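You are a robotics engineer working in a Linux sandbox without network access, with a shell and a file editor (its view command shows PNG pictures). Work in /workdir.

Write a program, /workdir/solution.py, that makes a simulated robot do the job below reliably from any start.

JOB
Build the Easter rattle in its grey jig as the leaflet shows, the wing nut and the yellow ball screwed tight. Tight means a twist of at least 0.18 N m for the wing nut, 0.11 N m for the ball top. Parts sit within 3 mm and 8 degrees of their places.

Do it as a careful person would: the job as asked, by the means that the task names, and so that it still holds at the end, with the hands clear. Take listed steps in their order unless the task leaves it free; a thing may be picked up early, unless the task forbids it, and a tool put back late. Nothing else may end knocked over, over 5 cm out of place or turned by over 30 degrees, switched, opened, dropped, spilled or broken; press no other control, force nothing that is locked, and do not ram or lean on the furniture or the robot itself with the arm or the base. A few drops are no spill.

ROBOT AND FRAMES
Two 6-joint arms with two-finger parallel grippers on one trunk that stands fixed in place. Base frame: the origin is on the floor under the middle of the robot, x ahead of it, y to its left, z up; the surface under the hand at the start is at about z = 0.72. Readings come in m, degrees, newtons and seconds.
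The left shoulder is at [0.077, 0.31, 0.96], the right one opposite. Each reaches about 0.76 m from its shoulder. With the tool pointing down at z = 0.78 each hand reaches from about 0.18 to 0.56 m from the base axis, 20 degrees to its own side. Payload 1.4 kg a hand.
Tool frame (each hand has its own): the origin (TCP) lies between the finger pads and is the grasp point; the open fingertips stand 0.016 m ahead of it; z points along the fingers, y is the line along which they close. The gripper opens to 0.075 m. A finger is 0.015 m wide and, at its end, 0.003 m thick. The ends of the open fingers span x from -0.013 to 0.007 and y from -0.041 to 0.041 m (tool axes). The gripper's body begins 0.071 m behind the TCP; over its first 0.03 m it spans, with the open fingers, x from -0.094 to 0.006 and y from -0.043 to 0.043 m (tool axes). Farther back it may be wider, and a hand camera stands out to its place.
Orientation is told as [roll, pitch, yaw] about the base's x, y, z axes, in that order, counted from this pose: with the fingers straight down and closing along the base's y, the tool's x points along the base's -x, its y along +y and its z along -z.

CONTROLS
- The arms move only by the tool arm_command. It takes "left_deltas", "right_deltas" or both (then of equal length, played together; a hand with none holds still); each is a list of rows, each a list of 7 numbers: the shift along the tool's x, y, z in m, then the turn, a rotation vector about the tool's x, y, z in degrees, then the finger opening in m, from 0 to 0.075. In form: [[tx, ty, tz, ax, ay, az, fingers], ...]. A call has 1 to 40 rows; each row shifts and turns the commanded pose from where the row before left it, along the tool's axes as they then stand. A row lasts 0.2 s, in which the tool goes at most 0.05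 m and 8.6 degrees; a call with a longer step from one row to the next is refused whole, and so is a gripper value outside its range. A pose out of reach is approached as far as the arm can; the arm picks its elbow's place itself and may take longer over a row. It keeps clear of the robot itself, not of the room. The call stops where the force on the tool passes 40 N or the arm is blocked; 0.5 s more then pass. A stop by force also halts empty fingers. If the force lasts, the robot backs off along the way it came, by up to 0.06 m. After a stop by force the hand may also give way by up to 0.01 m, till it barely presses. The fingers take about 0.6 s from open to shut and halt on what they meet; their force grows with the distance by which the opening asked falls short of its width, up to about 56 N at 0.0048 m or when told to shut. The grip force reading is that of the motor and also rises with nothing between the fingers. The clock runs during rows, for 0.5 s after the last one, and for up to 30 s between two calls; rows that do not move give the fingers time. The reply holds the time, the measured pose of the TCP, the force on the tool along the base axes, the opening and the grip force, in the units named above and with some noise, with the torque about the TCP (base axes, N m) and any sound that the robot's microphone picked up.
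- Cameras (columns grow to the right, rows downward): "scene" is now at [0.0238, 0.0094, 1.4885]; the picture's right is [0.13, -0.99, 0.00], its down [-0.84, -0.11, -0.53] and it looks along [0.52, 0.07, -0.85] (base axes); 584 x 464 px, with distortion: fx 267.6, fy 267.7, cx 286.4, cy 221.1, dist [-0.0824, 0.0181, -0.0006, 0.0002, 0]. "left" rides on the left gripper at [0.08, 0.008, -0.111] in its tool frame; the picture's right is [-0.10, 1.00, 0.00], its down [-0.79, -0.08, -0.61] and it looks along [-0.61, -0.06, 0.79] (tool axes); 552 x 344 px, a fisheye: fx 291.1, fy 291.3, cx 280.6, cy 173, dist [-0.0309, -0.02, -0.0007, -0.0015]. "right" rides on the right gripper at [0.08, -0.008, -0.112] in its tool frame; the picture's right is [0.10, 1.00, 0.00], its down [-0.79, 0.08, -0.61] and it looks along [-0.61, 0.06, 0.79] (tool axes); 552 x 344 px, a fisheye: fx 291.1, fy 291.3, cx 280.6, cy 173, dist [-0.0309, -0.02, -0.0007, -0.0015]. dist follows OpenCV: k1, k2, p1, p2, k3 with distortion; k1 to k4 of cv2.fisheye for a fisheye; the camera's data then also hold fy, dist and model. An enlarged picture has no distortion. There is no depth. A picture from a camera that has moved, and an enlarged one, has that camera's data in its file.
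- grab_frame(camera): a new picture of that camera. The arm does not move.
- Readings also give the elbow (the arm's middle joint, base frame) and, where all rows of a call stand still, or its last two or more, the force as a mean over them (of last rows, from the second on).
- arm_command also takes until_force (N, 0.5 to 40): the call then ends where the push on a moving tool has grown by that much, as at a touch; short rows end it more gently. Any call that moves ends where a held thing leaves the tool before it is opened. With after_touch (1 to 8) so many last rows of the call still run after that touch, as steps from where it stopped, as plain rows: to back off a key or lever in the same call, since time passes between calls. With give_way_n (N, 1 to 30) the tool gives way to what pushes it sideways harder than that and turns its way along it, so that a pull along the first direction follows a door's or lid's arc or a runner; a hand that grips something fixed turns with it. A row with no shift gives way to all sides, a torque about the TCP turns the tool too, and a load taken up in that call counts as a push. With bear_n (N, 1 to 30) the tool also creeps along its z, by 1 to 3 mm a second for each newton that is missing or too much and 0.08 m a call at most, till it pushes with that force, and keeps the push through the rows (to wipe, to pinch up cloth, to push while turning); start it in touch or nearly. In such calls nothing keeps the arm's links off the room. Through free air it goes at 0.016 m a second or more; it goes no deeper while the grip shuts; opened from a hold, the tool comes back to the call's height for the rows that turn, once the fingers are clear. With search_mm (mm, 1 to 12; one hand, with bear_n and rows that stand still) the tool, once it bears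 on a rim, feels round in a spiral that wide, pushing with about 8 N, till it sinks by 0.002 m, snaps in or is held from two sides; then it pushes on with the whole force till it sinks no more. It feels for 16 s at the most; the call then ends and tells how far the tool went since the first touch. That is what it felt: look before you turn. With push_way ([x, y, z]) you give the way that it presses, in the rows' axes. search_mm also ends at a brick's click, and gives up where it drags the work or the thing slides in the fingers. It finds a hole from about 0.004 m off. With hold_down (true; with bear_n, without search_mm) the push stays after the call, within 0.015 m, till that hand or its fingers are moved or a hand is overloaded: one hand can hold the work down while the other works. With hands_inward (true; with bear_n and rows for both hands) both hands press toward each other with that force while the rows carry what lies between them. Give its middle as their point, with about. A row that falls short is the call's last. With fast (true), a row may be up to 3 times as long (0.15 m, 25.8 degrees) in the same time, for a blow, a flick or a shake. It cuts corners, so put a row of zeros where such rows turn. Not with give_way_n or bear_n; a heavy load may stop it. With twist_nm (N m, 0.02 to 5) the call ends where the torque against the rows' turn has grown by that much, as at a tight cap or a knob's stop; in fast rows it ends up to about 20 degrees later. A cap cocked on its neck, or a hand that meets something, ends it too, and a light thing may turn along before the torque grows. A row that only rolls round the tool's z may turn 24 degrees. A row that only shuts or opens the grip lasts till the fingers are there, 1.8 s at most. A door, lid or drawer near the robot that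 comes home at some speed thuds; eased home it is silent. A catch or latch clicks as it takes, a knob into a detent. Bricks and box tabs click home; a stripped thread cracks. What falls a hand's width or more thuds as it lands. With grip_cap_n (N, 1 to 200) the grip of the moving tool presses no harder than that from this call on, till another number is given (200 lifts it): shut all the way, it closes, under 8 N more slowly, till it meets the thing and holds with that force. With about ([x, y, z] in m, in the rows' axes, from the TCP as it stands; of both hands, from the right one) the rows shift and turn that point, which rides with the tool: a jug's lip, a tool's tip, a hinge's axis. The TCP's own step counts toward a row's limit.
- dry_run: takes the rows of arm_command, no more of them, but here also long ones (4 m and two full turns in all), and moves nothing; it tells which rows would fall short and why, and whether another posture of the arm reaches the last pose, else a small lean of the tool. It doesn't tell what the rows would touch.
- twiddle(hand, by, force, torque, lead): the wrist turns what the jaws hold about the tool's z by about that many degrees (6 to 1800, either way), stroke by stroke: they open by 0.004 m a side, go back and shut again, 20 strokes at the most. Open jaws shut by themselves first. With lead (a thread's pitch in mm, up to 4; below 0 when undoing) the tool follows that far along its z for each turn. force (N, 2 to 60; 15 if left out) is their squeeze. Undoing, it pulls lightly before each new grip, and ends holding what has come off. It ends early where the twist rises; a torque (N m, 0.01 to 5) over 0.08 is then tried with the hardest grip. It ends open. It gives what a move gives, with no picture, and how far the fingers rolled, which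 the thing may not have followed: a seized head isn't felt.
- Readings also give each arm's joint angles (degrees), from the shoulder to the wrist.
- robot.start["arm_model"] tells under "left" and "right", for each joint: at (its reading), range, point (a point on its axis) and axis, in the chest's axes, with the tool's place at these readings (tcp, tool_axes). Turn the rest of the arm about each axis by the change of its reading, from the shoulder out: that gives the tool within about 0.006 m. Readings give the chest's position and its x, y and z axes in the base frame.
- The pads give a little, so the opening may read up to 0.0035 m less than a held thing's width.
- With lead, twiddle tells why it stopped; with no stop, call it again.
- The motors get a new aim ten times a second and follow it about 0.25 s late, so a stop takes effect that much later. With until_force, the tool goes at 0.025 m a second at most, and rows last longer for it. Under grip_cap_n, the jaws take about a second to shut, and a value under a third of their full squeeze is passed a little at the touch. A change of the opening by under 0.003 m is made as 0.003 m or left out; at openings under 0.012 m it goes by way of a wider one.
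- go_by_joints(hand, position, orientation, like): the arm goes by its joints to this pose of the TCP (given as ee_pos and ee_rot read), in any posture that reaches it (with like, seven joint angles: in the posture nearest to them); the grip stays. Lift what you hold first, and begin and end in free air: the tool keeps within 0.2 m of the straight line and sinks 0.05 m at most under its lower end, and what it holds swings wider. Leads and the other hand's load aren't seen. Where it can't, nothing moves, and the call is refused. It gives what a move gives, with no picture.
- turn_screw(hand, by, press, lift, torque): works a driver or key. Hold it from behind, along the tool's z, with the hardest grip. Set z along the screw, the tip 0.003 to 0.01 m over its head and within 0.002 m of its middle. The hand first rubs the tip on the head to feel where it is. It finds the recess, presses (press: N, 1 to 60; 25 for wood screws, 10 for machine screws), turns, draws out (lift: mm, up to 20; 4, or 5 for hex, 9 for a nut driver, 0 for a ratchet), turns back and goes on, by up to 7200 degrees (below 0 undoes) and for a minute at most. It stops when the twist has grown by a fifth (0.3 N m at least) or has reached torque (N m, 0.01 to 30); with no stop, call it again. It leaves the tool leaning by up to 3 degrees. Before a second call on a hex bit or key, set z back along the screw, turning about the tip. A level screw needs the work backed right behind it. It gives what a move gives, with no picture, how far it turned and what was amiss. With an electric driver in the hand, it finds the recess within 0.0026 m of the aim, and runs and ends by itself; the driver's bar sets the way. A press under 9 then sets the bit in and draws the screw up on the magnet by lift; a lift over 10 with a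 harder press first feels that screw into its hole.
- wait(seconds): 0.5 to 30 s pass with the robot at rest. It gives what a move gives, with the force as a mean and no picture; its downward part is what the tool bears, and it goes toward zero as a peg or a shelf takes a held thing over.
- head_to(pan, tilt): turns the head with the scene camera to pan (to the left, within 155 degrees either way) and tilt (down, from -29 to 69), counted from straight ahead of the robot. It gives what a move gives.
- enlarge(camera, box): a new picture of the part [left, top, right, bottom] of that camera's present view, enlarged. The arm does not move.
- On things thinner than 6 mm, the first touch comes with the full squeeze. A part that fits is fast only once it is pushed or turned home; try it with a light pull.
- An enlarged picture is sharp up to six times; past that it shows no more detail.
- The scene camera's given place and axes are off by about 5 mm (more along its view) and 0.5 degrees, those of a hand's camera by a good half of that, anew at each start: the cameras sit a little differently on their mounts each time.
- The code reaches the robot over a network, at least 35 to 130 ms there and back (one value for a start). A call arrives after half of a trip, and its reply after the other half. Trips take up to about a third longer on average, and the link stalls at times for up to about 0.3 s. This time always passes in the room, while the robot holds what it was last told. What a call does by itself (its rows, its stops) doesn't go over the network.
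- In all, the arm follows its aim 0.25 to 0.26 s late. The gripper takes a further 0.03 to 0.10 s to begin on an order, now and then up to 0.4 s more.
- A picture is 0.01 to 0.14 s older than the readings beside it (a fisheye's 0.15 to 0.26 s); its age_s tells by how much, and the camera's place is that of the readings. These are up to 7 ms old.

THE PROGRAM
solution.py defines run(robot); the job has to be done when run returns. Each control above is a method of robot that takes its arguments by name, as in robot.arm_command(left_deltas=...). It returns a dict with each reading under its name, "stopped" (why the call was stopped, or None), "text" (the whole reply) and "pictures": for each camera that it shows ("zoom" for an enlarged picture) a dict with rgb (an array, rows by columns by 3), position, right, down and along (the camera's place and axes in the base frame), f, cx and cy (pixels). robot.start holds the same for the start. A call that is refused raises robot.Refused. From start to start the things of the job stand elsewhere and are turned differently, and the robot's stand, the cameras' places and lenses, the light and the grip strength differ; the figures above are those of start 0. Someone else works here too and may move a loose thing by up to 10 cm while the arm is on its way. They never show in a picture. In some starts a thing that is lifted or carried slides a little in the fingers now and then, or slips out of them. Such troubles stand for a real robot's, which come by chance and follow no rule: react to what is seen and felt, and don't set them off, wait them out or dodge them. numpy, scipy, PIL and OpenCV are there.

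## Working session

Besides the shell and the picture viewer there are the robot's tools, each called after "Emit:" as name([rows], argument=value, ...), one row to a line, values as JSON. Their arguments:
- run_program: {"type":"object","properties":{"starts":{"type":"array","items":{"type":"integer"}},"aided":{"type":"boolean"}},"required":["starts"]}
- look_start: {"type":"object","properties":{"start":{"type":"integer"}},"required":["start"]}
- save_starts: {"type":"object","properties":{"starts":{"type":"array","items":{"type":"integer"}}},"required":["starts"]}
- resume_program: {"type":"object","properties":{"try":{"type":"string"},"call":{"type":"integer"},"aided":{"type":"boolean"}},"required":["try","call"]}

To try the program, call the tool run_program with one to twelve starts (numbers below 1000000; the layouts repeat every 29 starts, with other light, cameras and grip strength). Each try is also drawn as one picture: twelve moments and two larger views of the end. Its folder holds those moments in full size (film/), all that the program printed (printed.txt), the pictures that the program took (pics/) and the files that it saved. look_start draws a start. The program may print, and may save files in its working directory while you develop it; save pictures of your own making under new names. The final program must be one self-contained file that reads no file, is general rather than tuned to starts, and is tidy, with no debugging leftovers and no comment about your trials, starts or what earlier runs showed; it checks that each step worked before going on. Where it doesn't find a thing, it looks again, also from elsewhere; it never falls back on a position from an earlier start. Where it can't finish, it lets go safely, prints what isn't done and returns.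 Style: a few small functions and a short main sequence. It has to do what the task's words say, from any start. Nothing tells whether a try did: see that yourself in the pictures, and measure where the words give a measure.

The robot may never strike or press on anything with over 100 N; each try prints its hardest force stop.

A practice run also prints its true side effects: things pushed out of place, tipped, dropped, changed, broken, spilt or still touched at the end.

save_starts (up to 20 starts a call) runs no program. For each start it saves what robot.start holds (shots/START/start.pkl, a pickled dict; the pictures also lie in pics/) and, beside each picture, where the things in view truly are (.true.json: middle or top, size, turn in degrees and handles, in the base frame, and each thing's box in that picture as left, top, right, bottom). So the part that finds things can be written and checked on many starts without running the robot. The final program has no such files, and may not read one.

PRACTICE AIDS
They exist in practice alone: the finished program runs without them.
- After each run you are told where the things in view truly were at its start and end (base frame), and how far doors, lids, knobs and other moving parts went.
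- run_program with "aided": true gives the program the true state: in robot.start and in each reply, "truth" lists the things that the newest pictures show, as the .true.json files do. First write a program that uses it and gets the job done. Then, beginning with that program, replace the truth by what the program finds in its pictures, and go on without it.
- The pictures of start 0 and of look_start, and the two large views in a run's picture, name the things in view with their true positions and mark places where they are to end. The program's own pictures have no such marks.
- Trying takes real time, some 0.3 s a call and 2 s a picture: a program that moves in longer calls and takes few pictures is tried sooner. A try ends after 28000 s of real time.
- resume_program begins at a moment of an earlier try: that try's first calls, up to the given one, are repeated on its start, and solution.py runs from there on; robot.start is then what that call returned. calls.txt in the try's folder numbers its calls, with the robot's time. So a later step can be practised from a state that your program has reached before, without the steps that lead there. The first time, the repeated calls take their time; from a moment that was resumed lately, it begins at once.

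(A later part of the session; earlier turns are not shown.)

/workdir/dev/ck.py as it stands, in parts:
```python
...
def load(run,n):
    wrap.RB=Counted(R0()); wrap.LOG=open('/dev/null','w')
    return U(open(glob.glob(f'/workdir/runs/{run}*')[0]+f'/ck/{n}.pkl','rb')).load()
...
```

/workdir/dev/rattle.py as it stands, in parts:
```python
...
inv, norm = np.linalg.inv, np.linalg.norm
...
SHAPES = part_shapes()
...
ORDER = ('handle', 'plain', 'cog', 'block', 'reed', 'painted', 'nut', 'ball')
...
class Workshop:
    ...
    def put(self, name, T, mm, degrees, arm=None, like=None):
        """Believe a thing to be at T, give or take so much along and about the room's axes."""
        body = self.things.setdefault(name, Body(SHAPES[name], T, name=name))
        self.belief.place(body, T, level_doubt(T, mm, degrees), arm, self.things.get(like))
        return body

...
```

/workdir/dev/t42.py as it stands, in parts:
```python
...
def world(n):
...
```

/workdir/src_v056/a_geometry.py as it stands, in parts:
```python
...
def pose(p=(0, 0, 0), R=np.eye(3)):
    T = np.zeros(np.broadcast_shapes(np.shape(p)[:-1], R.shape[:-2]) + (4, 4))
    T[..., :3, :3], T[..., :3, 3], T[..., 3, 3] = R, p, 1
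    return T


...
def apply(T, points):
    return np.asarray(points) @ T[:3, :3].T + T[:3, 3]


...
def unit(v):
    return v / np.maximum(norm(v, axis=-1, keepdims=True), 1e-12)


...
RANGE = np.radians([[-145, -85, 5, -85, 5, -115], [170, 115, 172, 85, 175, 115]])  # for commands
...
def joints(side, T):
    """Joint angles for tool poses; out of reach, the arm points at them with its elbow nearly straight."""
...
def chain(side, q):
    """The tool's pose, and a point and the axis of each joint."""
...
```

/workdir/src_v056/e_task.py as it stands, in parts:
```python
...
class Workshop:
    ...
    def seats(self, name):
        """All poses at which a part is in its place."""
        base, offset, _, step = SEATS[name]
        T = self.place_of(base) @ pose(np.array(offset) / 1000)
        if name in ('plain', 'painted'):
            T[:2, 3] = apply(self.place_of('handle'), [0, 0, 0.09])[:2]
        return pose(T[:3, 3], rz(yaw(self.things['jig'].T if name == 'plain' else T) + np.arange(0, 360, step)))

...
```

```bash
cd /workdir; for f in runs/*/log.txt; do c=$(grep -c "NEWKEY.*leant" $f); [ $c -gt 0 ] && echo "$f $c $(grep -ohE "NEWKEY.*leant[^']*" $f | sed 's/NEWKEY {.//' | sort -t, -k2.8 -n | tail -1) first $(grep -m1 'NEWKEY.*leant' $f | cut -d' ' -f1)"; done; echo; grep -hs NEWKEY runs/04[4-9]*/log.txt runs/05*/log.txt | grep -v leant | cut -c1-200; L=runs/056_start1718/log.txt; grep -E "==|leant on something, up to [0-9]+ N'" $L | sed -n '18,75p' | cut -c1-100 | awk '{printf "%s | ", $0}' | sed "s/NEWKEY {'the left forearm leant on something, up to//g"; ls runs/056_start1718/film runs/056_start1718/ck | tr '\n' ' ' | cut -c1-700
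cd dev; export PYTHONPATH=.:$PYTHONPATH; python - <<'E'
import pickle
from rattle import *
np.set_printoptions(precision=3,suppress=True,linewidth=200)
for s,calls in ((1718,(488,490,497)),(1622,(1654,1655,1663,1680,1681,1682))):
  for d in pickle.load(open(f'/workdir/runs/056_start{s}/data.pkl','rb')):
    if d[0] in calls:
        q=joints(d[1],d[3]); T,p,a=chain(d[1],q); print(d[0],'q',np.degrees(q),'qaim',np.degrees(joints(d[1],d[2])),'z',d[3][:3,2],'x',d[3][:3,0],'\n   elbow',p[2],'p3',p[3],'p4',p[4],'p5',p[5])
print(np.degrees(RANGE))
E
sed -n '/^def chain/,/^def slack/p' ../src/a_geometry.py; grep -n "^def slack" -A8 ../src/a_geometry.py; grep -nE "^(WRIST|RANGE|SHOULDER|UPPER|FOREARM)" ../src/a_geometry.py
```

```text
runs/036_start32/log.txt 1 right hand out of reach, approached as far as the arm can': 'row 4 (row 4: the arm would meet the other arm; short by 0.012 m and 0.0 degrees)', "right joints allow a turn about the tool's z of": [0.0, -20.0], 'the right forearm leant on something, up to 6 N first [585
runs/056_start1718/log.txt 54 the left forearm leant on something, up to 33 N first [490

[628 668s] NEWKEY {'stopped in row 8 (right hand)': 'the held thing left the tool; the commanded pose is now the measured one'}
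[710 775s] NEWKEY {'stops so far': '1, the hardest at 40 N', 'stopped in row 1 (right hand)': 'the force on the tool passed its limit at 40 N (the readings are from after the stop); the commanded pose
[711 776s] NEWKEY {'stops so far': '1, the hardest at 40 N'}
[712 778s] NEWKEY {'stops so far': '1, the hardest at 40 N'}
[713 784s] NEWKEY {'stops so far': '1, the hardest at 40 N'}
[714 785s] NEWKEY {'stops so far': '1, the hardest at 40 N'}
[723 790s] NEWKEY {'stops so far': '1, the hardest at 40 N'}
[724 795s] NEWKEY {'stops so far': '1, the hardest at 40 N'}
[725 797s] NEWKEY {'stops so far': '1, the hardest at 40 N'}
[727 799s] NEWKEY {'stops so far': '1, the hardest at 40 N'}
[729 800s] NEWKEY {'stops so far': '1, the hardest at 40 N'}
[731 802s] NEWKEY {'stops so far': '1, the hardest at 40 N'}
[732 803s] NEWKEY {'stops so far': '1, the hardest at 40 N'}
[733 804s] NEWKEY {'stops so far': '1, the hardest at 40 N'}
[734 805s] NEWKEY {'stops so far': '1, the hardest at 40 N'}
[735 806s] NEWKEY {'stops so far': '1, the hardest at 40 N'}
[736 807s] NEWKEY {'stops so far': '1, the hardest at 40 N'}
[737 809s] NEWKEY {'stops so far': '1, the hardest at 40 N'}
[738 812s] NEWKEY {'stops so far': '1, the hardest at 40 N'}
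[739 815s] NEWKEY {'stops so far': '1, the hardest at 40 N'}
[740 817s] NEWKEY {'stops so far': '1, the hardest at 40 N'}
[742 818s] NEWKEY {'stops so far': '1, the hardest at 40 N'}
[743 819s] NEWKEY {'stops so far': '1, the hardest at 40 N'}
[746 821s] NEWKEY {'stops so far': '1, the hardest at 40 N'}
[747 822s] NEWKEY {'stops so far': '1, the hardest at 40 N'}
[748 823s] NEWKEY {'stops so far': '1, the hardest at 40 N'}
[749 824s] NEWKEY {'stops so far': '1, the hardest at 40 N'}
[750 826s] NEWKEY {'stops so far': '1, the hardest at 40 N'}
[751 828s] NEWKEY {'stops so far': '1, the hardest at 40 N'}
[752 831s] NEWKEY {'stops so far': '1, the hardest at 40 N'}
[753 833s] NEWKEY {'stops so far': '1, the hardest at 40 N'}
[755 837s] NEWKEY {'stops so far': '1, the hardest at 40 N'}
[756 840s] NEWKEY {'stops so far': '1, the hardest at 40 N'}
[757 842s] NEWKEY {'stops so far': '1, the hardest at 40 N'}
[759 844s] NEWKEY {'stops so far': '1, the hardest at 40 N'}
[761 846s] NEWKEY {'stops so far': '1, the hardest at 40 N'}
[763 848s] NEWKEY {'stops so far': '1, the hardest at 40 N'}
[764 849s] NEWKEY {'stops so far': '1, the hardest at 40 N'}
[765 850s] NEWKEY {'stops so far': '1, the hardest at 40 N'}
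[766 851s] NEWKEY {'stops so far': '1, the hardest at 40 N'}
[767 852s] NEWKEY {'stops so far': '1, the hardest at 40 N'}
[768 853s] NEWKEY {'stops so far': '1, the hardest at 40 N'}
[769 854s] NEWKEY {'stops so far': '1, the hardest at 40 N'}
[770 856s] NEWKEY {'stops so far': '1, the hardest at 40 N'}
[772 859s] NEWKEY {'stops so far': '1, the hardest at 40 N'}
[773 865s] NEWKEY {'stops so far': '1, the hardest at 40 N'}
[774 867s] NEWKEY {'stops so far': '1, the hardest at 40 N'}
[776 869s] NEWKEY {'stops so far': '1, the hardest at 40 N'}
[779 870s] NEWKEY {'stops so far': '1, the hardest at 40 N'}
[780 871s] NEWKEY {'stops so far': '1, the hardest at 40 N'}
[781 872s] NEWKEY {'stops so far': '1, the hardest at 40 N'}
[782 873s] NEWKEY {'stops so far': '1, the hardest at 40 N'}
[783 874s] NEWKEY {'stops so far': '1, the hardest at 40 N'}
[784 875s] NEWKEY {'stops so far': '1, the hardest at 40 N'}
[785 876s] NEWKEY {'stops so far': '1, the hardest at 40 N'}
[786 878s] NEWKEY {'stops so far': '1, the hardest at 40 N'}
[787 881s] NEWKEY {'stops so far': '1, the hardest at 40 N'}
[788 884s] NEWKEY {'stops so far': '1, the hardest at 40 N'}
[789 886s] NEWKEY {'stops so far': '1, the hardest at 40 N'}
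[791 888s] NEWKEY {'stops so far': '1, the hardest at 40 N'}
[793 889s] NEWKEY {'stops so far': '1, the hardest at 40 N'}
[794 890s] NEWKEY {'stops so far': '1, the hardest at 40 N'}
[796 892s] NEWKEY {'stops so far': '1, the hardest at 40 N'}
[797 893s] NEWKEY {'stops so far': '1, the hardest at 40 N'}
[798 894s] NEWKEY {'stops so far': '1, the hardest at 40 N'}
[799 895s] NEWKEY {'stops so far': '1, the hardest at 40 N'}
[800 896s] NEWKEY {'stops so far': '1, the hardest at 40 N'}
[801 896s] NEWKEY {'stops so far': '1, the hardest at 40 N'}
[802 899s] NEWKEY {'stops so far': '1, the hardest at 40 N'}
[804 901s] NEWKEY {'stops so far': '1, the hardest at 40 N'}
[805 907s] NEWKEY {'stops so far': '1, the hardest at 40 N'}
[806 908s] NEWKEY {'stops so far': '1, the hardest at 40 N'}
[808 910s] NEWKEY {'stops so far': '1, the hardest at 40 N'}
[811 912s] NEWKEY {'stops so far': '1, the hardest at 40 N'}
[814 914s] NEWKEY {'stops so far': '1, the hardest at 40 N'}
[817 916s] NEWKEY {'stops so far': '1, the hardest at 40 N'}
[820 917s] NEWKEY {'stops so far': '1, the hardest at 40 N'}
[823 919s] NEWKEY {'stops so far': '1, the hardest at 40 N'}
[824 920s] NEWKEY {'stops so far': '1, the hardest at 40 N'}
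[827 922s] NEWKEY {'stops so far': '1, the hardest at 40 N'}
[830 924s] NEWKEY {'stops so far': '1, the hardest at 40 N'}
[833 925s] NEWKEY {'stops so far': '1, the hardest at 40 N'}
[834 926s] NEWKEY {'stops so far': '1, the hardest at 40 N'}
[837 928s] NEWKEY {'stops so far': '1, the hardest at 40 N'}
[840 935s] NEWKEY {'stops so far': '1, the hardest at 40 N'}
[843 937s] NEWKEY {'stops so far': '1, the hardest at 40 N'}
[844 938s] NEWKEY {'stops so far': '1, the hardest at 40 N'}
[845 940s] NEWKEY {'stops so far': '1, the hardest at 40 N'}
[846 940s] NEWKEY {'stops so far': '1, the hardest at 40 N'}
[849 943s] NEWKEY {'stops so far': '1, the hardest at 40 N'}
[850 946s] NEWKEY {'stops so far': '1, the hardest at 40 N'}
[851 947s] NEWKEY {'stops so far': '1, the hardest at 40 N'}
[853 948s] NEWKEY {'stops so far': '1, the hardest at 40 N'}
[856 950s] NEWKEY {'stops so far': '1, the hardest at 40 N'}
[859 952s] NEWKEY {'stops so far': '1, the hardest at 40 N'}
[860 953s] NEWKEY {'stops so far': '1, the hardest at 40 N'}
[861 954s] NEWKEY {'stops so far': '1, the hardest at 40 N'}
[862 956s] NEWKEY {'stops so far': '1, the hardest at 40 N'}
[863 957s] NEWKEY {'stops so far': '1, the hardest at 40 N'}
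[864 959s] NEWKEY {'stops so far': '1, the hardest at 40 N'}
[865 960s] NEWKEY {'stops so far': '1, the hardest at 40 N'}
[866 961s] NEWKEY {'stops so far': '1, the hardest at 40 N'}
[867 964s] NEWKEY {'stops so far': '1, the hardest at 40 N'}
[868 965s] NEWKEY {'stops so far': '1, the hardest at 40 N'}
[871 968s] NEWKEY {'stops so far': '1, the hardest at 40 N'}
[872 969s] NEWKEY {'stops so far': '1, the hardest at 40 N'}
[873 970s] NEWKEY {'stops so far': '1, the hardest at 40 N'}
[874 972s] NEWKEY {'stops so far': '1, the hardest at 40 N'}
[875 973s] NEWKEY {'stops so far': '1, the hardest at 40 N'}
[876 974s] NEWKEY {'stops so far': '1, the hardest at 40 N'}
[877 975s] NEWKEY {'stops so far': '1, the hardest at 40 N'}
[878 979s] NEWKEY {'stops so far': '1, the hardest at 40 N'}
[881 981s] NEWKEY {'stops so far': '1, the hardest at 40 N'}
[882 982s] NEWKEY {'stops so far': '1, the hardest at 40 N'}
[883 984s] NEWKEY {'stops so far': '1, the hardest at 40 N'}
[884 985s] NEWKEY {'stops so far': '1, the hardest at 40 N'}
[885 987s] NEWKEY {'stops so far': '1, the hardest at 40 N'}
[886 988s] NEWKEY {'stops so far': '1, the hardest at 40 N'}
[887 989s] NEWKEY {'stops so far': '1, the hardest at 40 N'}
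[888 992s] NEWKEY {'stops so far': '1, the hardest at 40 N'}
[891 995s] NEWKEY {'stops so far': '1, the hardest at 40 N'}
[892 996s] NEWKEY {'stops so far': '1, the hardest at 40 N'}
[893 997s] NEWKEY {'stops so far': '1, the hardest at 40 N'}
[894 998s] NEWKEY {'stops so far': '1, the hardest at 40 N'}
[895 1000s] NEWKEY {'stops so far': '1, the hardest at 40 N'}
[896 1001s] NEWKEY {'stops so far': '1, the hardest at 40 N'}
[897 1002s] NEWKEY {'stops so far': '1, the hardest at 40 N'}
[898 1006s] NEWKEY {'stops so far': '1, the hardest at 40 N'}
[901 1008s] NEWKEY {'stops so far': '1, the hardest at 40 N'}
[902 1009s] NEWKEY {'stops so far': '1, the hardest at 40 N'}
[903 1010s] NEWKEY {'stops so far': '1, the hardest at 40 N'}
[904 1011s] NEWKEY {'stops so far': '1, the hardest at 40 N'}
[905 1013s] NEWKEY {'stops so far': '1, the hardest at 40 N'}
[906 1014s] NEWKEY {'stops so far': '1, the hardest at 40 N'}
[907 1016s] NEWKEY {'stops so far': '1, the hardest at 40 N'}
[908 1017s] NEWKEY {'stops so far': '1, the hardest at 40 N'}
[909 1020s] NEWKEY {'stops so far': '1, the hardest at 40 N'}
[910 1021s] NEWKEY {'stops so far': '1, the hardest at 40 N'}
[913 1024s] NEWKEY {'stops so far': '1, the hardest at 40 N'}
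[914 1025s] NEWKEY {'stops so far': '1, the hardest at 40 N'}
[915 1026s] NEWKEY {'stops so far': '1, the hardest at 40 N'}
[916 1026s] NEWKEY {'stops so far': '1, the hardest at 40 N'}
[917 1028s] NEWKEY {'stops so far': '1, the hardest at 40 N'}
[918 1029s] NEWKEY {'stops so far': '1, the hardest at 40 N'}
[919 1030s] NEWKEY {'stops so far': '1, the hardest at 40 N'}
[920 1032s] NEWKEY {'stops so far': '1, the hardest at 40 N'}
[921 1033s] NEWKEY {'stops so far': '1, the hardest at 40 N'}
[922 1034s] NEWKEY {'stops so far': '1, the hardest at 40 N'}
[923 1038s] NEWKEY {'stops so far': '1, the hardest at 40 N'}
[924 1038s] NEWKEY {'stops so far': '1, the hardest at 40 N'}
[927 1040s] NEWKEY {'stops so far': '1, the hardest at 40 N'}
[928 1042s] NEWKEY {'stops so far': '1, the hardest at 40 N'}
[929 1043s] NEWKEY {'stops so far': '1, the hardest at 40 N'}
[930 1045s] NEWKEY {'stops so far': '1, the hardest at 40 N'}
[931 1046s] NEWKEY {'stops so far': '1, the hardest at 40 N'}
[932 1048s] NEWKEY {'stops so far': '1, the hardest at 40 N'}
[933 1049s] NEWKEY {'stops so far': '1, the hardest at 40 N'}
[934 1052s] NEWKEY {'stops so far': '1, the hardest at 40 N'}
[935 1053s] NEWKEY {'stops so far': '1, the hardest at 40 N'}
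[938 1055s] NEWKEY {'stops so far': '1, the hardest at 40 N'}
[939 1056s] NEWKEY {'stops so far': '1, the hardest at 40 N'}
[940 1057s] NEWKEY {'stops so far': '1, the hardest at 40 N'}
[941 1058s] NEWKEY {'stops so far': '1, the hardest at 40 N'}
[942 1059s] NEWKEY {'stops so far': '1, the hardest at 40 N'}
[943 1061s] NEWKEY {'stops so far': '1, the hardest at 40 N'}
[944 1062s] NEWKEY {'stops so far': '1, the hardest at 40 N'}
[945 1064s] NEWKEY {'stops so far': '1, the hardest at 40 N'}
[946 1064s] NEWKEY {'stops so far': '1, the hardest at 40 N'}
[947 1068s] NEWKEY {'stops so far': '1, the hardest at 40 N'}
[950 1070s] NEWKEY {'stops so far': '1, the hardest at 40 N'}
[951 1071s] NEWKEY {'stops so far': '1, the hardest at 40 N'}
[952 1072s] NEWKEY {'stops so far': '1, the hardest at 40 N'}
[953 1073s] NEWKEY {'stops so far': '1, the hardest at 40 N'}
[954 1075s] NEWKEY {'stops so far': '1, the hardest at 40 N'}
[955 1076s] NEWKEY {'stops so far': '1, the hardest at 40 N'}
[956 1078s] NEWKEY {'stops so far': '1, the hardest at 40 N'}
[957 1079s] NEWKEY {'stops so far': '1, the hardest at 40 N'}
[958 1082s] NEWKEY {'stops so far': '1, the hardest at 40 N'}
[959 1083s] NEWKEY {'stops so far': '1, the hardest at 40 N'}
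[962 1086s] NEWKEY {'stops so far': '1, the hardest at 40 N'}
[963 1087s] NEWKEY {'stops so far': '1, the hardest at 40 N'}
[964 1088s] NEWKEY {'stops so far': '1, the hardest at 40 N'}
[965 1090s] NEWKEY {'stops so far': '1, the hardest at 40 N'}
[966 1091s] NEWKEY {'stops so far': '1, the hardest at 40 N'}
[967 1092s] NEWKEY {'stops so far': '1, the hardest at 40 N'}
[968 1093s] NEWKEY {'stops so far': '1, the hardest at 40 N'}
[969 1097s] NEWKEY {'stops so far': '1, the hardest at 40 N'}
[970 1097s] NEWKEY {'stops so far': '1, the hardest at 40 N'}
[973 1100s] NEWKEY {'stops so far': '1, the hardest at 40 N'}
[974 1101s] NEWKEY {'stops so far': '1, the hardest at 40 N'}
[975 1102s] NEWKEY {'stops so far': '1, the hardest at 40 N'}
[976 1104s] NEWKEY {'stops so far': '1, the hardest at 40 N'}
[977 1105s] NEWKEY {'stops so far': '1, the hardest at 40 N'}
[978 1107s] NEWKEY {'stops so far': '1, the hardest at 40 N'}
[979 1108s] NEWKEY {'stops so far': '1, the hardest at 40 N'}
[980 1111s] NEWKEY {'stops so far': '1, the hardest at 40 N'}
[981 1112s] NEWKEY {'stops so far': '1, the hardest at 40 N'}
[984 1114s] NEWKEY {'stops so far': '1, the hardest at 40 N'}
[985 1116s] NEWKEY {'stops so far': '1, the hardest at 40 N'}
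[986 1116s] NEWKEY {'stops so far': '1, the hardest at 40 N'}
[987 1117s] NEWKEY {'stops so far': '1, the hardest at 40 N'}
[988 1118s] NEWKEY {'stops so far': '1, the hardest at 40 N'}
[989 1120s] NEWKEY {'stops so far': '1, the hardest at 40 N'}
[990 1121s] NEWKEY {'stops so far': '1, the hardest at 40 N'}
[991 1123s] NEWKEY {'stops so far': '1, the hardest at 40 N'}
[992 1124s] NEWKEY {'stops so far': '1, the hardest at 40 N'}
[993 1125s] NEWKEY {'stops so far': '1, the hardest at 40 N'}
[994 1128s] NEWKEY {'stops so far': '1, the hardest at 40 N'}
[995 1129s] NEWKEY {'stops so far': '1, the hardest at 40 N'}
[998 1131s] NEWKEY {'stops so far': '1, the hardest at 40 N'}
[999 1132s] NEWKEY {'stops so far': '1, the hardest at 40 N'}
[1000 1134s] NEWKEY {'stops so far': '1, the hardest at 40 N'}
[1001 1135s] NEWKEY {'stops so far': '1, the hardest at 40 N'}
[1002 1137s] NEWKEY {'stops so far': '1, the hardest at 40 N'}
[1003 1138s] NEWKEY {'stops so far': '1, the hardest at 40 N'}
[1004 1140s] NEWKEY {'stops so far': '1, the hardest at 40 N'}
[1005 1141s] NEWKEY {'stops so far': '1, the hardest at 40 N'}
[1006 1144s] NEWKEY {'stops so far': '1, the hardest at 40 N'}
[1009 1147s] NEWKEY {'stops so far': '1, the hardest at 40 N'}
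[1010 1148s] NEWKEY {'stops so far': '1, the hardest at 40 N'}
[1011 1149s] NEWKEY {'stops so far': '1, the hardest at 40 N'}
[1012 1150s] NEWKEY {'stops so far': '1, the hardest at 40 N'}
[1013 1151s] NEWKEY {'stops so far': '1, the hardest at 40 N'}
[1014 1152s] NEWKEY {'stops so far': '1, the hardest at 40 N'}
[1015 1153s] NEWKEY {'stops so far': '1, the hardest at 40 N'}
[1016 1154s] NEWKEY {'stops so far': '1, the hardest at 40 N'}
[1017 1155s] NEWKEY {'stops so far': '1, the hardest at 40 N'}
[1018 1156s] NEWKEY {'stops so far': '1, the hardest at 40 N'}
[1019 1157s] NEWKEY {'stops so far': '1, the hardest at 40 N'}
[1020 1158s] NEWKEY {'stops so far': '1, the hardest at 40 N'}
[1021 1159s] NEWKEY {'stops so far': '1, the hardest at 40 N'}
[1022 1160s] NEWKEY {'stops so far': '1, the hardest at 40 N'}
[1023 1160s] NEWKEY {'stops so far': '1, the hardest at 40 N'}
[1024 1162s] NEWKEY {'stops so far': '1, the hardest at 40 N'}
< truncated lines 238-1426 >
...st press of base, trunk or arm so far': '33 N'}
[1356 1552s] NEWKEY {'hardest press of base, trunk or arm so far': '33 N'}
[1357 1553s] NEWKEY {'hardest press of base, trunk or arm so far': '33 N'}
[1358 1554s] NEWKEY {'hardest press of base, trunk or arm so far': '33 N'}
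[1359 1555s] NEWKEY {'hardest press of base, trunk or arm so far': '33 N'}
[1360 1556s] NEWKEY {'hardest press of base, trunk or arm so far': '33 N'}
[1361 1557s] NEWKEY {'hardest press of base, trunk or arm so far': '33 N'}
[1362 1558s] NEWKEY {'hardest press of base, trunk or arm so far': '33 N'}
[1363 1559s] NEWKEY {'hardest press of base, trunk or arm so far': '33 N'}
[1364 1560s] NEWKEY {'hardest press of base, trunk or arm so far': '33 N'}
[1365 1561s] NEWKEY {'hardest press of base, trunk or arm so far': '33 N'}
[1366 1564s] NEWKEY {'hardest press of base, trunk or arm so far': '33 N'}
[1369 1566s] NEWKEY {'hardest press of base, trunk or arm so far': '33 N'}
[1370 1567s] NEWKEY {'hardest press of base, trunk or arm so far': '33 N'}
[1371 1568s] NEWKEY {'hardest press of base, trunk or arm so far': '33 N'}
[1372 1569s] NEWKEY {'hardest press of base, trunk or arm so far': '33 N'}
[1373 1570s] NEWKEY {'hardest press of base, trunk or arm so far': '33 N'}
[1374 1571s] NEWKEY {'hardest press of base, trunk or arm so far': '33 N'}
[1375 1572s] NEWKEY {'hardest press of base, trunk or arm so far': '33 N'}
[1376 1573s] NEWKEY {'hardest press of base, trunk or arm so far': '33 N'}
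[1377 1574s] NEWKEY {'hardest press of base, trunk or arm so far': '33 N'}
[1378 1575s] NEWKEY {'hardest press of base, trunk or arm so far': '33 N'}
[1379 1576s] NEWKEY {'hardest press of base, trunk or arm so far': '33 N'}
[1380 1577s] NEWKEY {'hardest press of base, trunk or arm so far': '33 N'}
[1381 1578s] NEWKEY {'hardest press of base, trunk or arm so far': '33 N'}
[1382 1579s] NEWKEY {'hardest press of base, trunk or arm so far': '33 N'}
[1383 1580s] NEWKEY {'hardest press of base, trunk or arm so far': '33 N'}
[1384 1581s] NEWKEY {'hardest press of base, trunk or arm so far': '33 N'}
[1385 1582s] NEWKEY {'hardest press of base, trunk or arm so far': '33 N'}
[1386 1583s] NEWKEY {'hardest press of base, trunk or arm so far': '33 N'}
[1387 1584s] NEWKEY {'hardest press of base, trunk or arm so far': '33 N'}
[1388 1585s] NEWKEY {'hardest press of base, trunk or arm so far': '33 N'}
[1389 1588s] NEWKEY {'hardest press of base, trunk or arm so far': '33 N'}
[1392 1590s] NEWKEY {'hardest press of base, trunk or arm so far': '33 N'}
[1393 1591s] NEWKEY {'hardest press of base, trunk or arm so far': '33 N'}
[1394 1592s] NEWKEY {'hardest press of base, trunk or arm so far': '33 N'}
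[1395 1593s] NEWKEY {'hardest press of base, trunk or arm so far': '33 N'}
[1396 1594s] NEWKEY {'hardest press of base, trunk or arm so far': '33 N'}
[1397 1596s] NEWKEY {'hardest press of base, trunk or arm so far': '33 N'}
[1398 1596s] NEWKEY {'hardest press of base, trunk or arm so far': '33 N'}
[1399 1597s] NEWKEY {'hardest press of base, trunk or arm so far': '33 N'}
[1400 1598s] NEWKEY {'hardest press of base, trunk or arm so far': '33 N'}
[1401 1599s] NEWKEY {'hardest press of base, trunk or arm so far': '33 N'}
[1402 1600s] NEWKEY {'hardest press of base, trunk or arm so far': '33 N'}
[1403 1601s] NEWKEY {'hardest press of base, trunk or arm so far': '33 N'}
[1404 1602s] NEWKEY {'hardest press of base, trunk or arm so far': '33 N'}
[1405 1603s] NEWKEY {'hardest press of base, trunk or arm so far': '33 N'}
[1406 1604s] NEWKEY {'hardest press of base, trunk or arm so far': '33 N'}
[1407 1605s] NEWKEY {'hardest press of base, trunk or arm so far': '33 N'}
[1408 1606s] NEWKEY {'hardest press of base, trunk or arm so far': '33 N'}
[1409 1607s] NEWKEY {'hardest press of base, trunk or arm so far': '33 N'}
[1410 1608s] NEWKEY {'hardest press of base, trunk or arm so far': '33 N'}
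[1411 1609s] NEWKEY {'hardest press of base, trunk or arm so far': '33 N'}
[1412 1612s] NEWKEY {'hardest press of base, trunk or arm so far': '33 N'}
[1413 1613s] NEWKEY {'hardest press of base, trunk or arm so far': '33 N'}
[1416 1615s] NEWKEY {'hardest press of base, trunk or arm so far': '33 N'}
[1417 1616s] NEWKEY {'hardest press of base, trunk or arm so far': '33 N'}
[1418 1617s] NEWKEY {'hardest press of base, trunk or arm so far': '33 N'}
[1419 1618s] NEWKEY {'hardest press of base, trunk or arm so far': '33 N'}
[1420 1619s] NEWKEY {'hardest press of base, trunk or arm so far': '33 N'}
[1421 1620s] NEWKEY {'hardest press of base, trunk or arm so far': '33 N'}
[1422 1621s] NEWKEY {'hardest press of base, trunk or arm so far': '33 N'}
[1423 1622s] NEWKEY {'hardest press of base, trunk or arm so far': '33 N'}
[1424 1623s] NEWKEY {'hardest press of base, trunk or arm so far': '33 N'}
[1425 1624s] NEWKEY {'hardest press of base, trunk or arm so far': '33 N'}
[1426 1625s] NEWKEY {'hardest press of base, trunk or arm so far': '33 N'}
[1427 1626s] NEWKEY {'hardest press of base, trunk or arm so far': '33 N'}
[1428 1627s] NEWKEY {'hardest press of base, trunk or arm so far': '33 N'}
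[1429 1628s] NEWKEY {'hardest press of base, trunk or arm so far': '33 N'}
[1430 1629s] NEWKEY {'hardest press of base, trunk or arm so far': '33 N'}
[1431 1630s] NEWKEY {'hardest press of base, trunk or arm so far': '33 N'}
[1432 1631s] NEWKEY {'hardest press of base, trunk or arm so far': '33 N'}
[1433 1632s] NEWKEY {'hardest press of base, trunk or arm so far': '33 N'}
[1434 1633s] NEWKEY {'hardest press of base, trunk or arm so far': '33 N'}
[1435 1634s] NEWKEY {'hardest press of base, trunk or arm so far': '33 N'}
[1436 1635s] NEWKEY {'hardest press of base, trunk or arm so far': '33 N'}
[1437 1638s] NEWKEY {'hardest press of base, trunk or arm so far': '33 N'}
[1440 1640s] NEWKEY {'hardest press of base, trunk or arm so far': '33 N'}
[1441 1641s] NEWKEY {'hardest press of base, trunk or arm so far': '33 N'}
[1442 1642s] NEWKEY {'hardest press of base, trunk or arm so far': '33 N'}
[1443 1643s] NEWKEY {'hardest press of base, trunk or arm so far': '33 N'}
[1444 1644s] NEWKEY {'hardest press of base, trunk or arm so far': '33 N'}
[1445 1645s] NEWKEY {'hardest press of base, trunk or arm so far': '33 N'}
[1446 1646s] NEWKEY {'hardest press of base, trunk or arm so far': '33 N'}
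[1447 1647s] NEWKEY {'hardest press of base, trunk or arm so far': '33 N'}
[1448 1648s] NEWKEY {'hardest press of base, trunk or arm so far': '33 N'}
[1449 1649s] NEWKEY {'hardest press of base, trunk or arm so far': '33 N'}
[1450 1650s] NEWKEY {'hardest press of base, trunk or arm so far': '33 N'}
[1451 1651s] NEWKEY {'hardest press of base, trunk or arm so far': '33 N'}
[1452 1652s] NEWKEY {'hardest press of base, trunk or arm so far': '33 N'}
[1453 1652s] NEWKEY {'hardest press of base, trunk or arm so far': '33 N'}
[1454 1653s] NEWKEY {'hardest press of base, trunk or arm so far': '33 N'}
[1455 1654s] NEWKEY {'hardest press of base, trunk or arm so far': '33 N'}
[1456 1655s] NEWKEY {'hardest press of base, trunk or arm so far': '33 N'}
[1457 1656s] NEWKEY {'hardest press of base, trunk or arm so far': '33 N'}
[1458 1657s] NEWKEY {'hardest press of base, trunk or arm so far': '33 N'}
[1459 1658s] NEWKEY {'hardest press of base, trunk or arm so far': '33 N'}
[1460 1659s] NEWKEY {'hardest press of base, trunk or arm so far': '33 N'}
[1461 1660s] NEWKEY {'hardest press of base, trunk or arm so far': '33 N'}
[1462 1660s] NEWKEY {'hardest press of base, trunk or arm so far': '33 N'}
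[1463 1661s] NEWKEY {'hardest press of base, trunk or arm so far': '33 N'}
[1464 1662s] NEWKEY {'hardest press of base, trunk or arm so far': '33 N'}
[1465 1663s] NEWKEY {'hardest press of base, trunk or arm so far': '33 N'}
[1466 1664s] NEWKEY {'hardest press of base, trunk or arm so far': '33 N'}
[1467 1665s] NEWKEY {'hardest press of base, trunk or arm so far': '33 N'}
[1468 1665s] NEWKEY {'hardest press of base, trunk or arm so far': '33 N'}
[1469 1666s] NEWKEY {'hardest press of base, trunk or arm so far': '33 N'}
[1470 1667s] NEWKEY {'hardest press of base, trunk or arm so far': '33 N'}
[1471 1668s] NEWKEY {'hardest press of base, trunk or arm so far': '33 N'}
[1472 1669s] NEWKEY {'hardest press of base, trunk or arm so far': '33 N'}
[1473 1669s] NEWKEY {'hardest press of base, trunk or arm so far': '33 N'}
[1474 1670s] NEWKEY {'hardest press of base, trunk or arm so far': '33 N'}
[1475 1671s] NEWKEY {'hardest press of base, trunk or arm so far': '33 N'}
[1476 1672s] NEWKEY {'hardest press of base, trunk or arm so far': '33 N'}
[1477 1673s] NEWKEY {'hardest press of base, trunk or arm so far': '33 N'}
[1478 1674s] NEWKEY {'hardest press of base, trunk or arm so far': '33 N'}
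[1479 1676s] NEWKEY {'hardest press of base, trunk or arm so far': '33 N'}
[1480 1682s] NEWKEY {'hardest press of base, trunk or arm so far': '33 N'}
[1481 1683s] NEWKEY {'hardest press of base, trunk or arm so far': '33 N'}
[1490 1685s] NEWKEY {'hardest press of base, trunk or arm so far': '33 N'}
[1491 1685s] NEWKEY {'hardest press of base, trunk or arm so far': '33 N'}
[207 196s] == thread_on left  | [290 245s] == plan block True | [290 245s] == pick left block 317 | [303 264s] == thread_on left  | [357 300s] == plan reed True | [357 300s] == pick right reed 1194 | [374 332s] == thread_on right  | [421 367s] == plan painted True | [421 367s] == pick left painted 192 | [440 398s] == thread_on left  | [483 426s] == plan nut True | [483 426s] == pick left nut 23 | [490 440s]  4 N': ''} | [492 442s]  14 N': ''} | [493 443s]  14 N': ''} | [494 444s]  15 N': ''} | [495 445s]  14 N': ''} | [496 446s]  15 N': ''} | [497 447s]  27 N': ''} | [498 448s]  27 N': ''} | [499 449s]  26 N': ''} | [500 450s]  6 N': ''} | [500 450s] == scout nut  | [501 453s]  6 N': ''} | [508 469s] == plan nut True | [508 469s] == pick left nut 23 | [518 493s]  7 N': ''} | [519 494s]  6 N': ''} | [521 496s]  16 N': ''} | [522 497s]  16 N': ''} | [523 498s]  15 N': ''} | [524 499s]  14 N': ''} | [525 500s]  13 N': ''} | [526 501s]  23 N': ''} | [527 502s]  25 N': ''} | [528 503s]  24 N': ''} | [529 504s]  7 N': ''} | [529 504s] == scout nut  | [530 507s]  7 N': ''} | [537 524s] == plan nut True | [537 524s] == pick left nut 23 | [549 550s]  14 N': ''} | [550 551s]  14 N': ''} | [551 552s]  15 N': ''} | [552 553s]  15 N': ''} | [553 554s]  15 N': ''} | [554 555s]  27 N': ''} | [555 556s]  27 N': ''} | [556 557s]  27 N': ''} | [557 558s]  7 N': ''} | [557 558s] == scout nut  | [558 561s]  6 N': ''} | [566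 581s] == plan nut True | [566 581s] == pick left nut 23 | [579 612s]  13 N': ''} | [580 613s]  14 N': ''} | [581 614s]  15 N': ''} | [582 615s]  15 N': ''} | runs/056_start1718/ck: 1010.pkl 1029.pkl 1057.pkl 1076.pkl 1104.pkl 115.pkl 1163.pkl 1189.pkl 1202.pkl 1234.pkl 1248.pkl 1259.pkl 1269.pkl 1279.pkl 1289.pkl 129.pkl 1299.pkl 1322.pkl 1345.pkl 1368.pkl 1391.pkl 1415.pkl 1439.pkl 1478.pkl 193.pkl 207.pkl 290.pkl 303.pkl 32.pkl 357.pkl 374.pkl 421.pkl 440.pkl 483.pkl 508.pkl 537.pkl 566.pkl 596.pkl 626.pkl 647.pkl 658.pkl 671.pkl 709.pkl 722.pkl 732.pkl 743.pkl 753.pkl 765.pkl 775.pkl 786.pkl 795.pkl 806.pkl 816.pkl 828.pkl 839.pkl 851.pkl 861.pkl 872.pkl 891.pkl 918.pkl 937.pkl 964.pkl 983.pkl  runs/056_start1718/film: 00_0s.png 01_76s.png 02_111s.png 03_175s.png 04_270s.png 05_421s.png 06_579s.png 07_796s.png 08_980s.png 09_1207s.png 10_1414s
488 q [ 27.196  47.866  94.392  57.049  99.109 -19.688] qaim [ 27.28   48.018  94.601  56.867  98.927 -19.724] z [-0.218  0.29  -0.932] x [-0.623  0.694  0.362] 
   elbow [0.252 0.201 1.137] p3 [0.428 0.111 0.98 ] p4 [0.406 0.122 0.91 ] p5 [0.406 0.122 0.91 ]
490 q [ 27.15   51.224  92.945  56.387  98.588 -20.488] qaim [ 27.182  52.267  92.898  55.834  98.564 -20.464] z [-0.241  0.291 -0.926] x [-0.606  0.7    0.378] 
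   elbow [0.261 0.197 1.125] p3 [0.432 0.109 0.962] p4 [0.409 0.121 0.893] p5 [0.409 0.121 0.893]
497 q [ 27.031  51.837  92.722  55.5    97.909 -21.411] qaim [ 26.654  57.626  92.885  50.85   97.828 -21.352] z [-0.24   0.277 -0.93 ] x [-0.599  0.712  0.367] 
   elbow [0.263 0.197 1.123] p3 [0.433 0.11  0.958] p4 [0.41  0.121 0.889] p5 [0.41  0.121 0.889]
1654 q [ 18.433  67.369  29.5    68.832  57.371 -63.853] qaim [ 18.174  67.177  30.05   68.885  56.701 -64.037] z [ 0.027 -0.577 -0.816] x [-0.053  0.814 -0.578] 
   elbow [0.31  0.217 1.062] p3 [0.548 0.137 1.092] p4 [0.565 0.132 1.02 ] p5 [0.565 0.132 1.02 ]
1655 q [ 28.102  51.702  60.575  40.243 110.022  30.94 ] qaim [ 28.101  51.414  60.514  41.035 109.754  31.529] z [ 0.544  0.098 -0.834] x [-0.827 -0.106 -0.552] 
   elbow [0.26  0.193 1.124] p3 [0.48  0.075 1.086] p4 [0.511 0.059 1.021] p5 [0.511 0.059 1.021]
1663 q [ 28.353  51.596  60.171  41.521 110.224  31.567] qaim [ 28.272  51.133  59.479  42.439 109.882  31.682] z [ 0.535  0.104 -0.838] x [-0.831 -0.109 -0.545] 
   elbow [0.26  0.192 1.124] p3 [0.479 0.074 1.089] p4 [0.509 0.058 1.023] p5 [0.509 0.058 1.023]
1680 q [ 18.228  66.45   30.322  69.302  57.552 -64.053] qaim [ 18.065  67.007  30.073  69.364  57.076 -64.365] z [ 0.025 -0.573 -0.819] x [-0.056  0.817 -0.574] 
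   elbow [0.309 0.218 1.065] p3 [0.547 0.14  1.096] p4 [0.564 0.134 1.024] p5 [0.564 0.134 1.024]
1681 q [ 18.294  66.219  30.692  69.061  57.592 -63.863] qaim [ 18.065  67.007  30.073  69.364  57.076 -64.365] z [ 0.026 -0.573 -0.819] x [-0.057  0.817 -0.574] 
   elbow [0.308 0.218 1.066] p3 [0.546 0.139 1.097] p4 [0.563 0.134 1.025] p5 [0.563 0.134 1.025]
1682 q [ 29.092  51.36   62.13   45.058 107.882  30.529] qaim [ 28.134  51.398  60.574  41.025 109.817  31.553] z [ 0.453  0.099 -0.886] x [-0.886 -0.06  -0.46 ] 
   elbow [0.258 0.19  1.125] p3 [0.475 0.069 1.082] p4 [0.499 0.056 1.013] p5 [0.499 0.056 1.013]
[[-145.  -85.    5.  -85.    5. -115.]
 [ 170.  115.  172.   85.  175.  115.]]
def chain(side, q):
    """The tool's pose, and a point and the axis of each joint."""
    points = np.array([[.06, 0, -.04], [.08, 0, 0], [.08, 0, .264], [.325, 0, .324], [.325, 0, .25], [.325, 0, .25]])
    points = points + [0, 0.3 * side, 0.96]
    axes = np.array([[0, 0, -side], [0, 1, 0], [0, 1, 0], [0, 1, 0], [side, 0, 0], [0, 0, side]], float)
    T = np.eye(4)
    for k, R in enumerate(rot(axes * (q - np.radians([0, 0, 90, 90, 90, 0]))[:, None])):
        step = pose(points[k] - R @ points[k], R)
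        points[k], axes[k], T = apply(T, points[k]), T[:3, :3] @ axes[k], T @ step
    return T @ pose([0.281, 0.3 * side, 1.0437], DOWN), points, axes


def slack(side, T):
290:def slack(side, T):
291-    """How many degrees tool poses keep from the nearest joint limit; below zero they are out of reach."""
292-    q = joints(side, T)
293-    return np.degrees(np.minimum(q - LIMITS[0], LIMITS[1] - q).min(-1))
238:FOREARM_SHAPE = Shape(prism(square(70), 0, 290))
255:RANGE = np.radians([[-145, -85, 5, -85, 5, -115], [170, 115, 172, 85, 175, 115]])  # for commands
256:WRIST = np.array([-0.044, 0, -0.1663, 1])  # in the tool's frame
257:UPPER_ARM, FOREARM, ELBOW_BEND = 0.264, np.hypot(0.245, 0.06), np.arctan2(0.06, 0.245)
```

```bash
cd /workdir/dev; export PYTHONPATH=.:$PYTHONPATH OMP_NUM_THREADS=1 OPENBLAS_NUM_THREADS=1; python - <<'E' 2>&1 | cut -c1-200 | head -40
import pickle,re,glob
from t42 import *
np.set_printoptions(precision=0,suppress=True,linewidth=200)
w=world(7)
for p in ORDER[:6]: w.put(p,w.seats(p)[0],1,1); w.done.append(p)
cloud=np.concatenate([apply(w.things[p].T,SHAPES[p].cloud(.002)) for p in w.done])
log=open('/workdir/runs/056_start1718/log.txt').read()
lean={int(a):int(b) for a,b in re.findall(r"\[(\d+) \d+s\] NEWKEY.*leant on something, up to (\d+)",log)}
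at={int(a):np.array(b.split(),float)/1000 for a,b in re.findall(r"\[(\d+) \d+s\]    l \d+ at \[([^\]]*)\]",log)}
for d in pickle.load(open('/workdir/runs/056_start1718/data.pkl','rb')):
    if 485<d[0]<650 and d[1]==1 and d[3][2,3]<.79 and (d[0] not in lean or d[0]%5==0):
        T,p,a=chain(1,joints(1,d[3])); x=a[4]*np.sign(a[4][0]); z=unit(p[3]-p[4]); L=pose(p[4]+at[d[0]]-d[3][:3,3],np.c_[x,np.cross(z,x),z])
        P=apply(inv(L),cloud)*1000
        g=lambda hi:norm(P-P.clip([0,-30,-30],[hi,30,30]),axis=1)
        cyl=lambda hi:np.hypot((P[:,0]-hi).clip(0),(np.hypot(P[:,1],P[:,2])-30).clip(0))
        print(d[0],lean.get(d[0],'-'),'box80/90/100',np.array([g(h).min() for h in (80,90,100)]),'cyl',np.array([cyl(h).min() for h in (80,90,100)]),P[g(80).argmin()])
v=[norm(np.array(x.split(),float)[:3]) for f in glob.glob('/workdir/runs/056*/log.txt') if '1622' not in f for x in re.findall(r" [lr] 13 at \[[^\]]*\] lead \[([^\]]*)\]",open(f).read())]
print(len(v),np.percentile(v,[50,99,100]))
E
cd ..; python - <<'E'
import cv2,numpy as np
ims=[cv2.imread(f'runs/056_start1718/film/{f}.png') for f in ('05_421s','06_579s')]; print(ims[0].shape)
cv2.imwrite('/tmp/m.png',np.hstack(ims))
E
```

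```text
488 - box80/90/100 [25. 16. 10.] cyl [31. 23. 15.] [101.  37. -40.]
490 4 box80/90/100 [14.  6.  0.] cyl [17.  9.  0.] [ 93.  37. -23.]
495 14 box80/90/100 [13.  4.  0.] cyl [16.  7.  0.] [ 92.  36. -22.]
500 6 box80/90/100 [14.  5.  0.] cyl [17.  9.  0.] [ 93.  37. -23.]
516 - box80/90/100 [20. 12.  5.] cyl [27. 18. 10.] [ 98.  37. -36.]
525 13 box80/90/100 [14.  5.  0.] cyl [17.  8.  0.] [ 93.  35. -24.]
545 - box80/90/100 [26. 18. 11.] cyl [32. 24. 16.] [102.  39. -40.]
547 - box80/90/100 [15.  6.  0.] cyl [18.  9.  1.] [ 94.  37. -22.]
550 14 box80/90/100 [13.  4.  0.] cyl [16.  7.  0.] [ 92.  36. -22.]
555 27 box80/90/100 [12.  3.  0.] cyl [14.  5.  0.] [ 91.  35. -20.]
575 - box80/90/100 [25. 17.  9.] cyl [32. 23. 15.] [101.  41. -38.]
577 - box80/90/100 [15.  6.  0.] cyl [17.  8.  0.] [ 93.  38. -19.]
580 14 box80/90/100 [13.  4.  0.] cyl [15.  6.  0.] [ 93.  35. -18.]
585 33 box80/90/100 [11.  2.  0.] cyl [13.  4.  0.] [ 90.  34. -17.]
605 - box80/90/100 [24. 16.  9.] cyl [31. 23. 15.] [101.  38. -38.]
610 15 box80/90/100 [13.  4.  0.] cyl [15.  6.  0.] [ 92.  35. -21.]
615 23 box80/90/100 [12.  3.  0.] cyl [14.  5.  0.] [ 90.  36. -20.]
635 - box80/90/100 [69. 62. 57.] cyl [73. 67. 62.] [125.  33. -81.]
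637 - box80/90/100 [48. 40. 33.] cyl [51. 43. 37.] [121.  26. -55.]
639 - box80/90/100 [38. 29. 20.] cyl [41. 33. 25.] [116.  26. -42.]
640 - box80/90/100 [37. 28. 19.] cyl [40. 31. 23.] [116.  26. -40.]
641 - box80/90/100 [37. 28. 19.] cyl [40. 31. 23.] [116.  26. -40.]
642 - box80/90/100 [37. 28. 19.] cyl [40. 31. 24.] [116.  27. -40.]
643 - box80/90/100 [38. 29. 20.] cyl [41. 32. 24.] [117.  27. -40.]
644 - box80/90/100 [38. 28. 19.] cyl [41. 32. 24.] [117.  27. -40.]
645 - box80/90/100 [37. 28. 19.] cyl [40. 31. 24.] [116.  27. -40.]
646 - box80/90/100 [58. 51. 46.] cyl [61. 55. 49.] [120.  26. -72.]
405 [2. 4. 5.]
(400, 640, 3)
```

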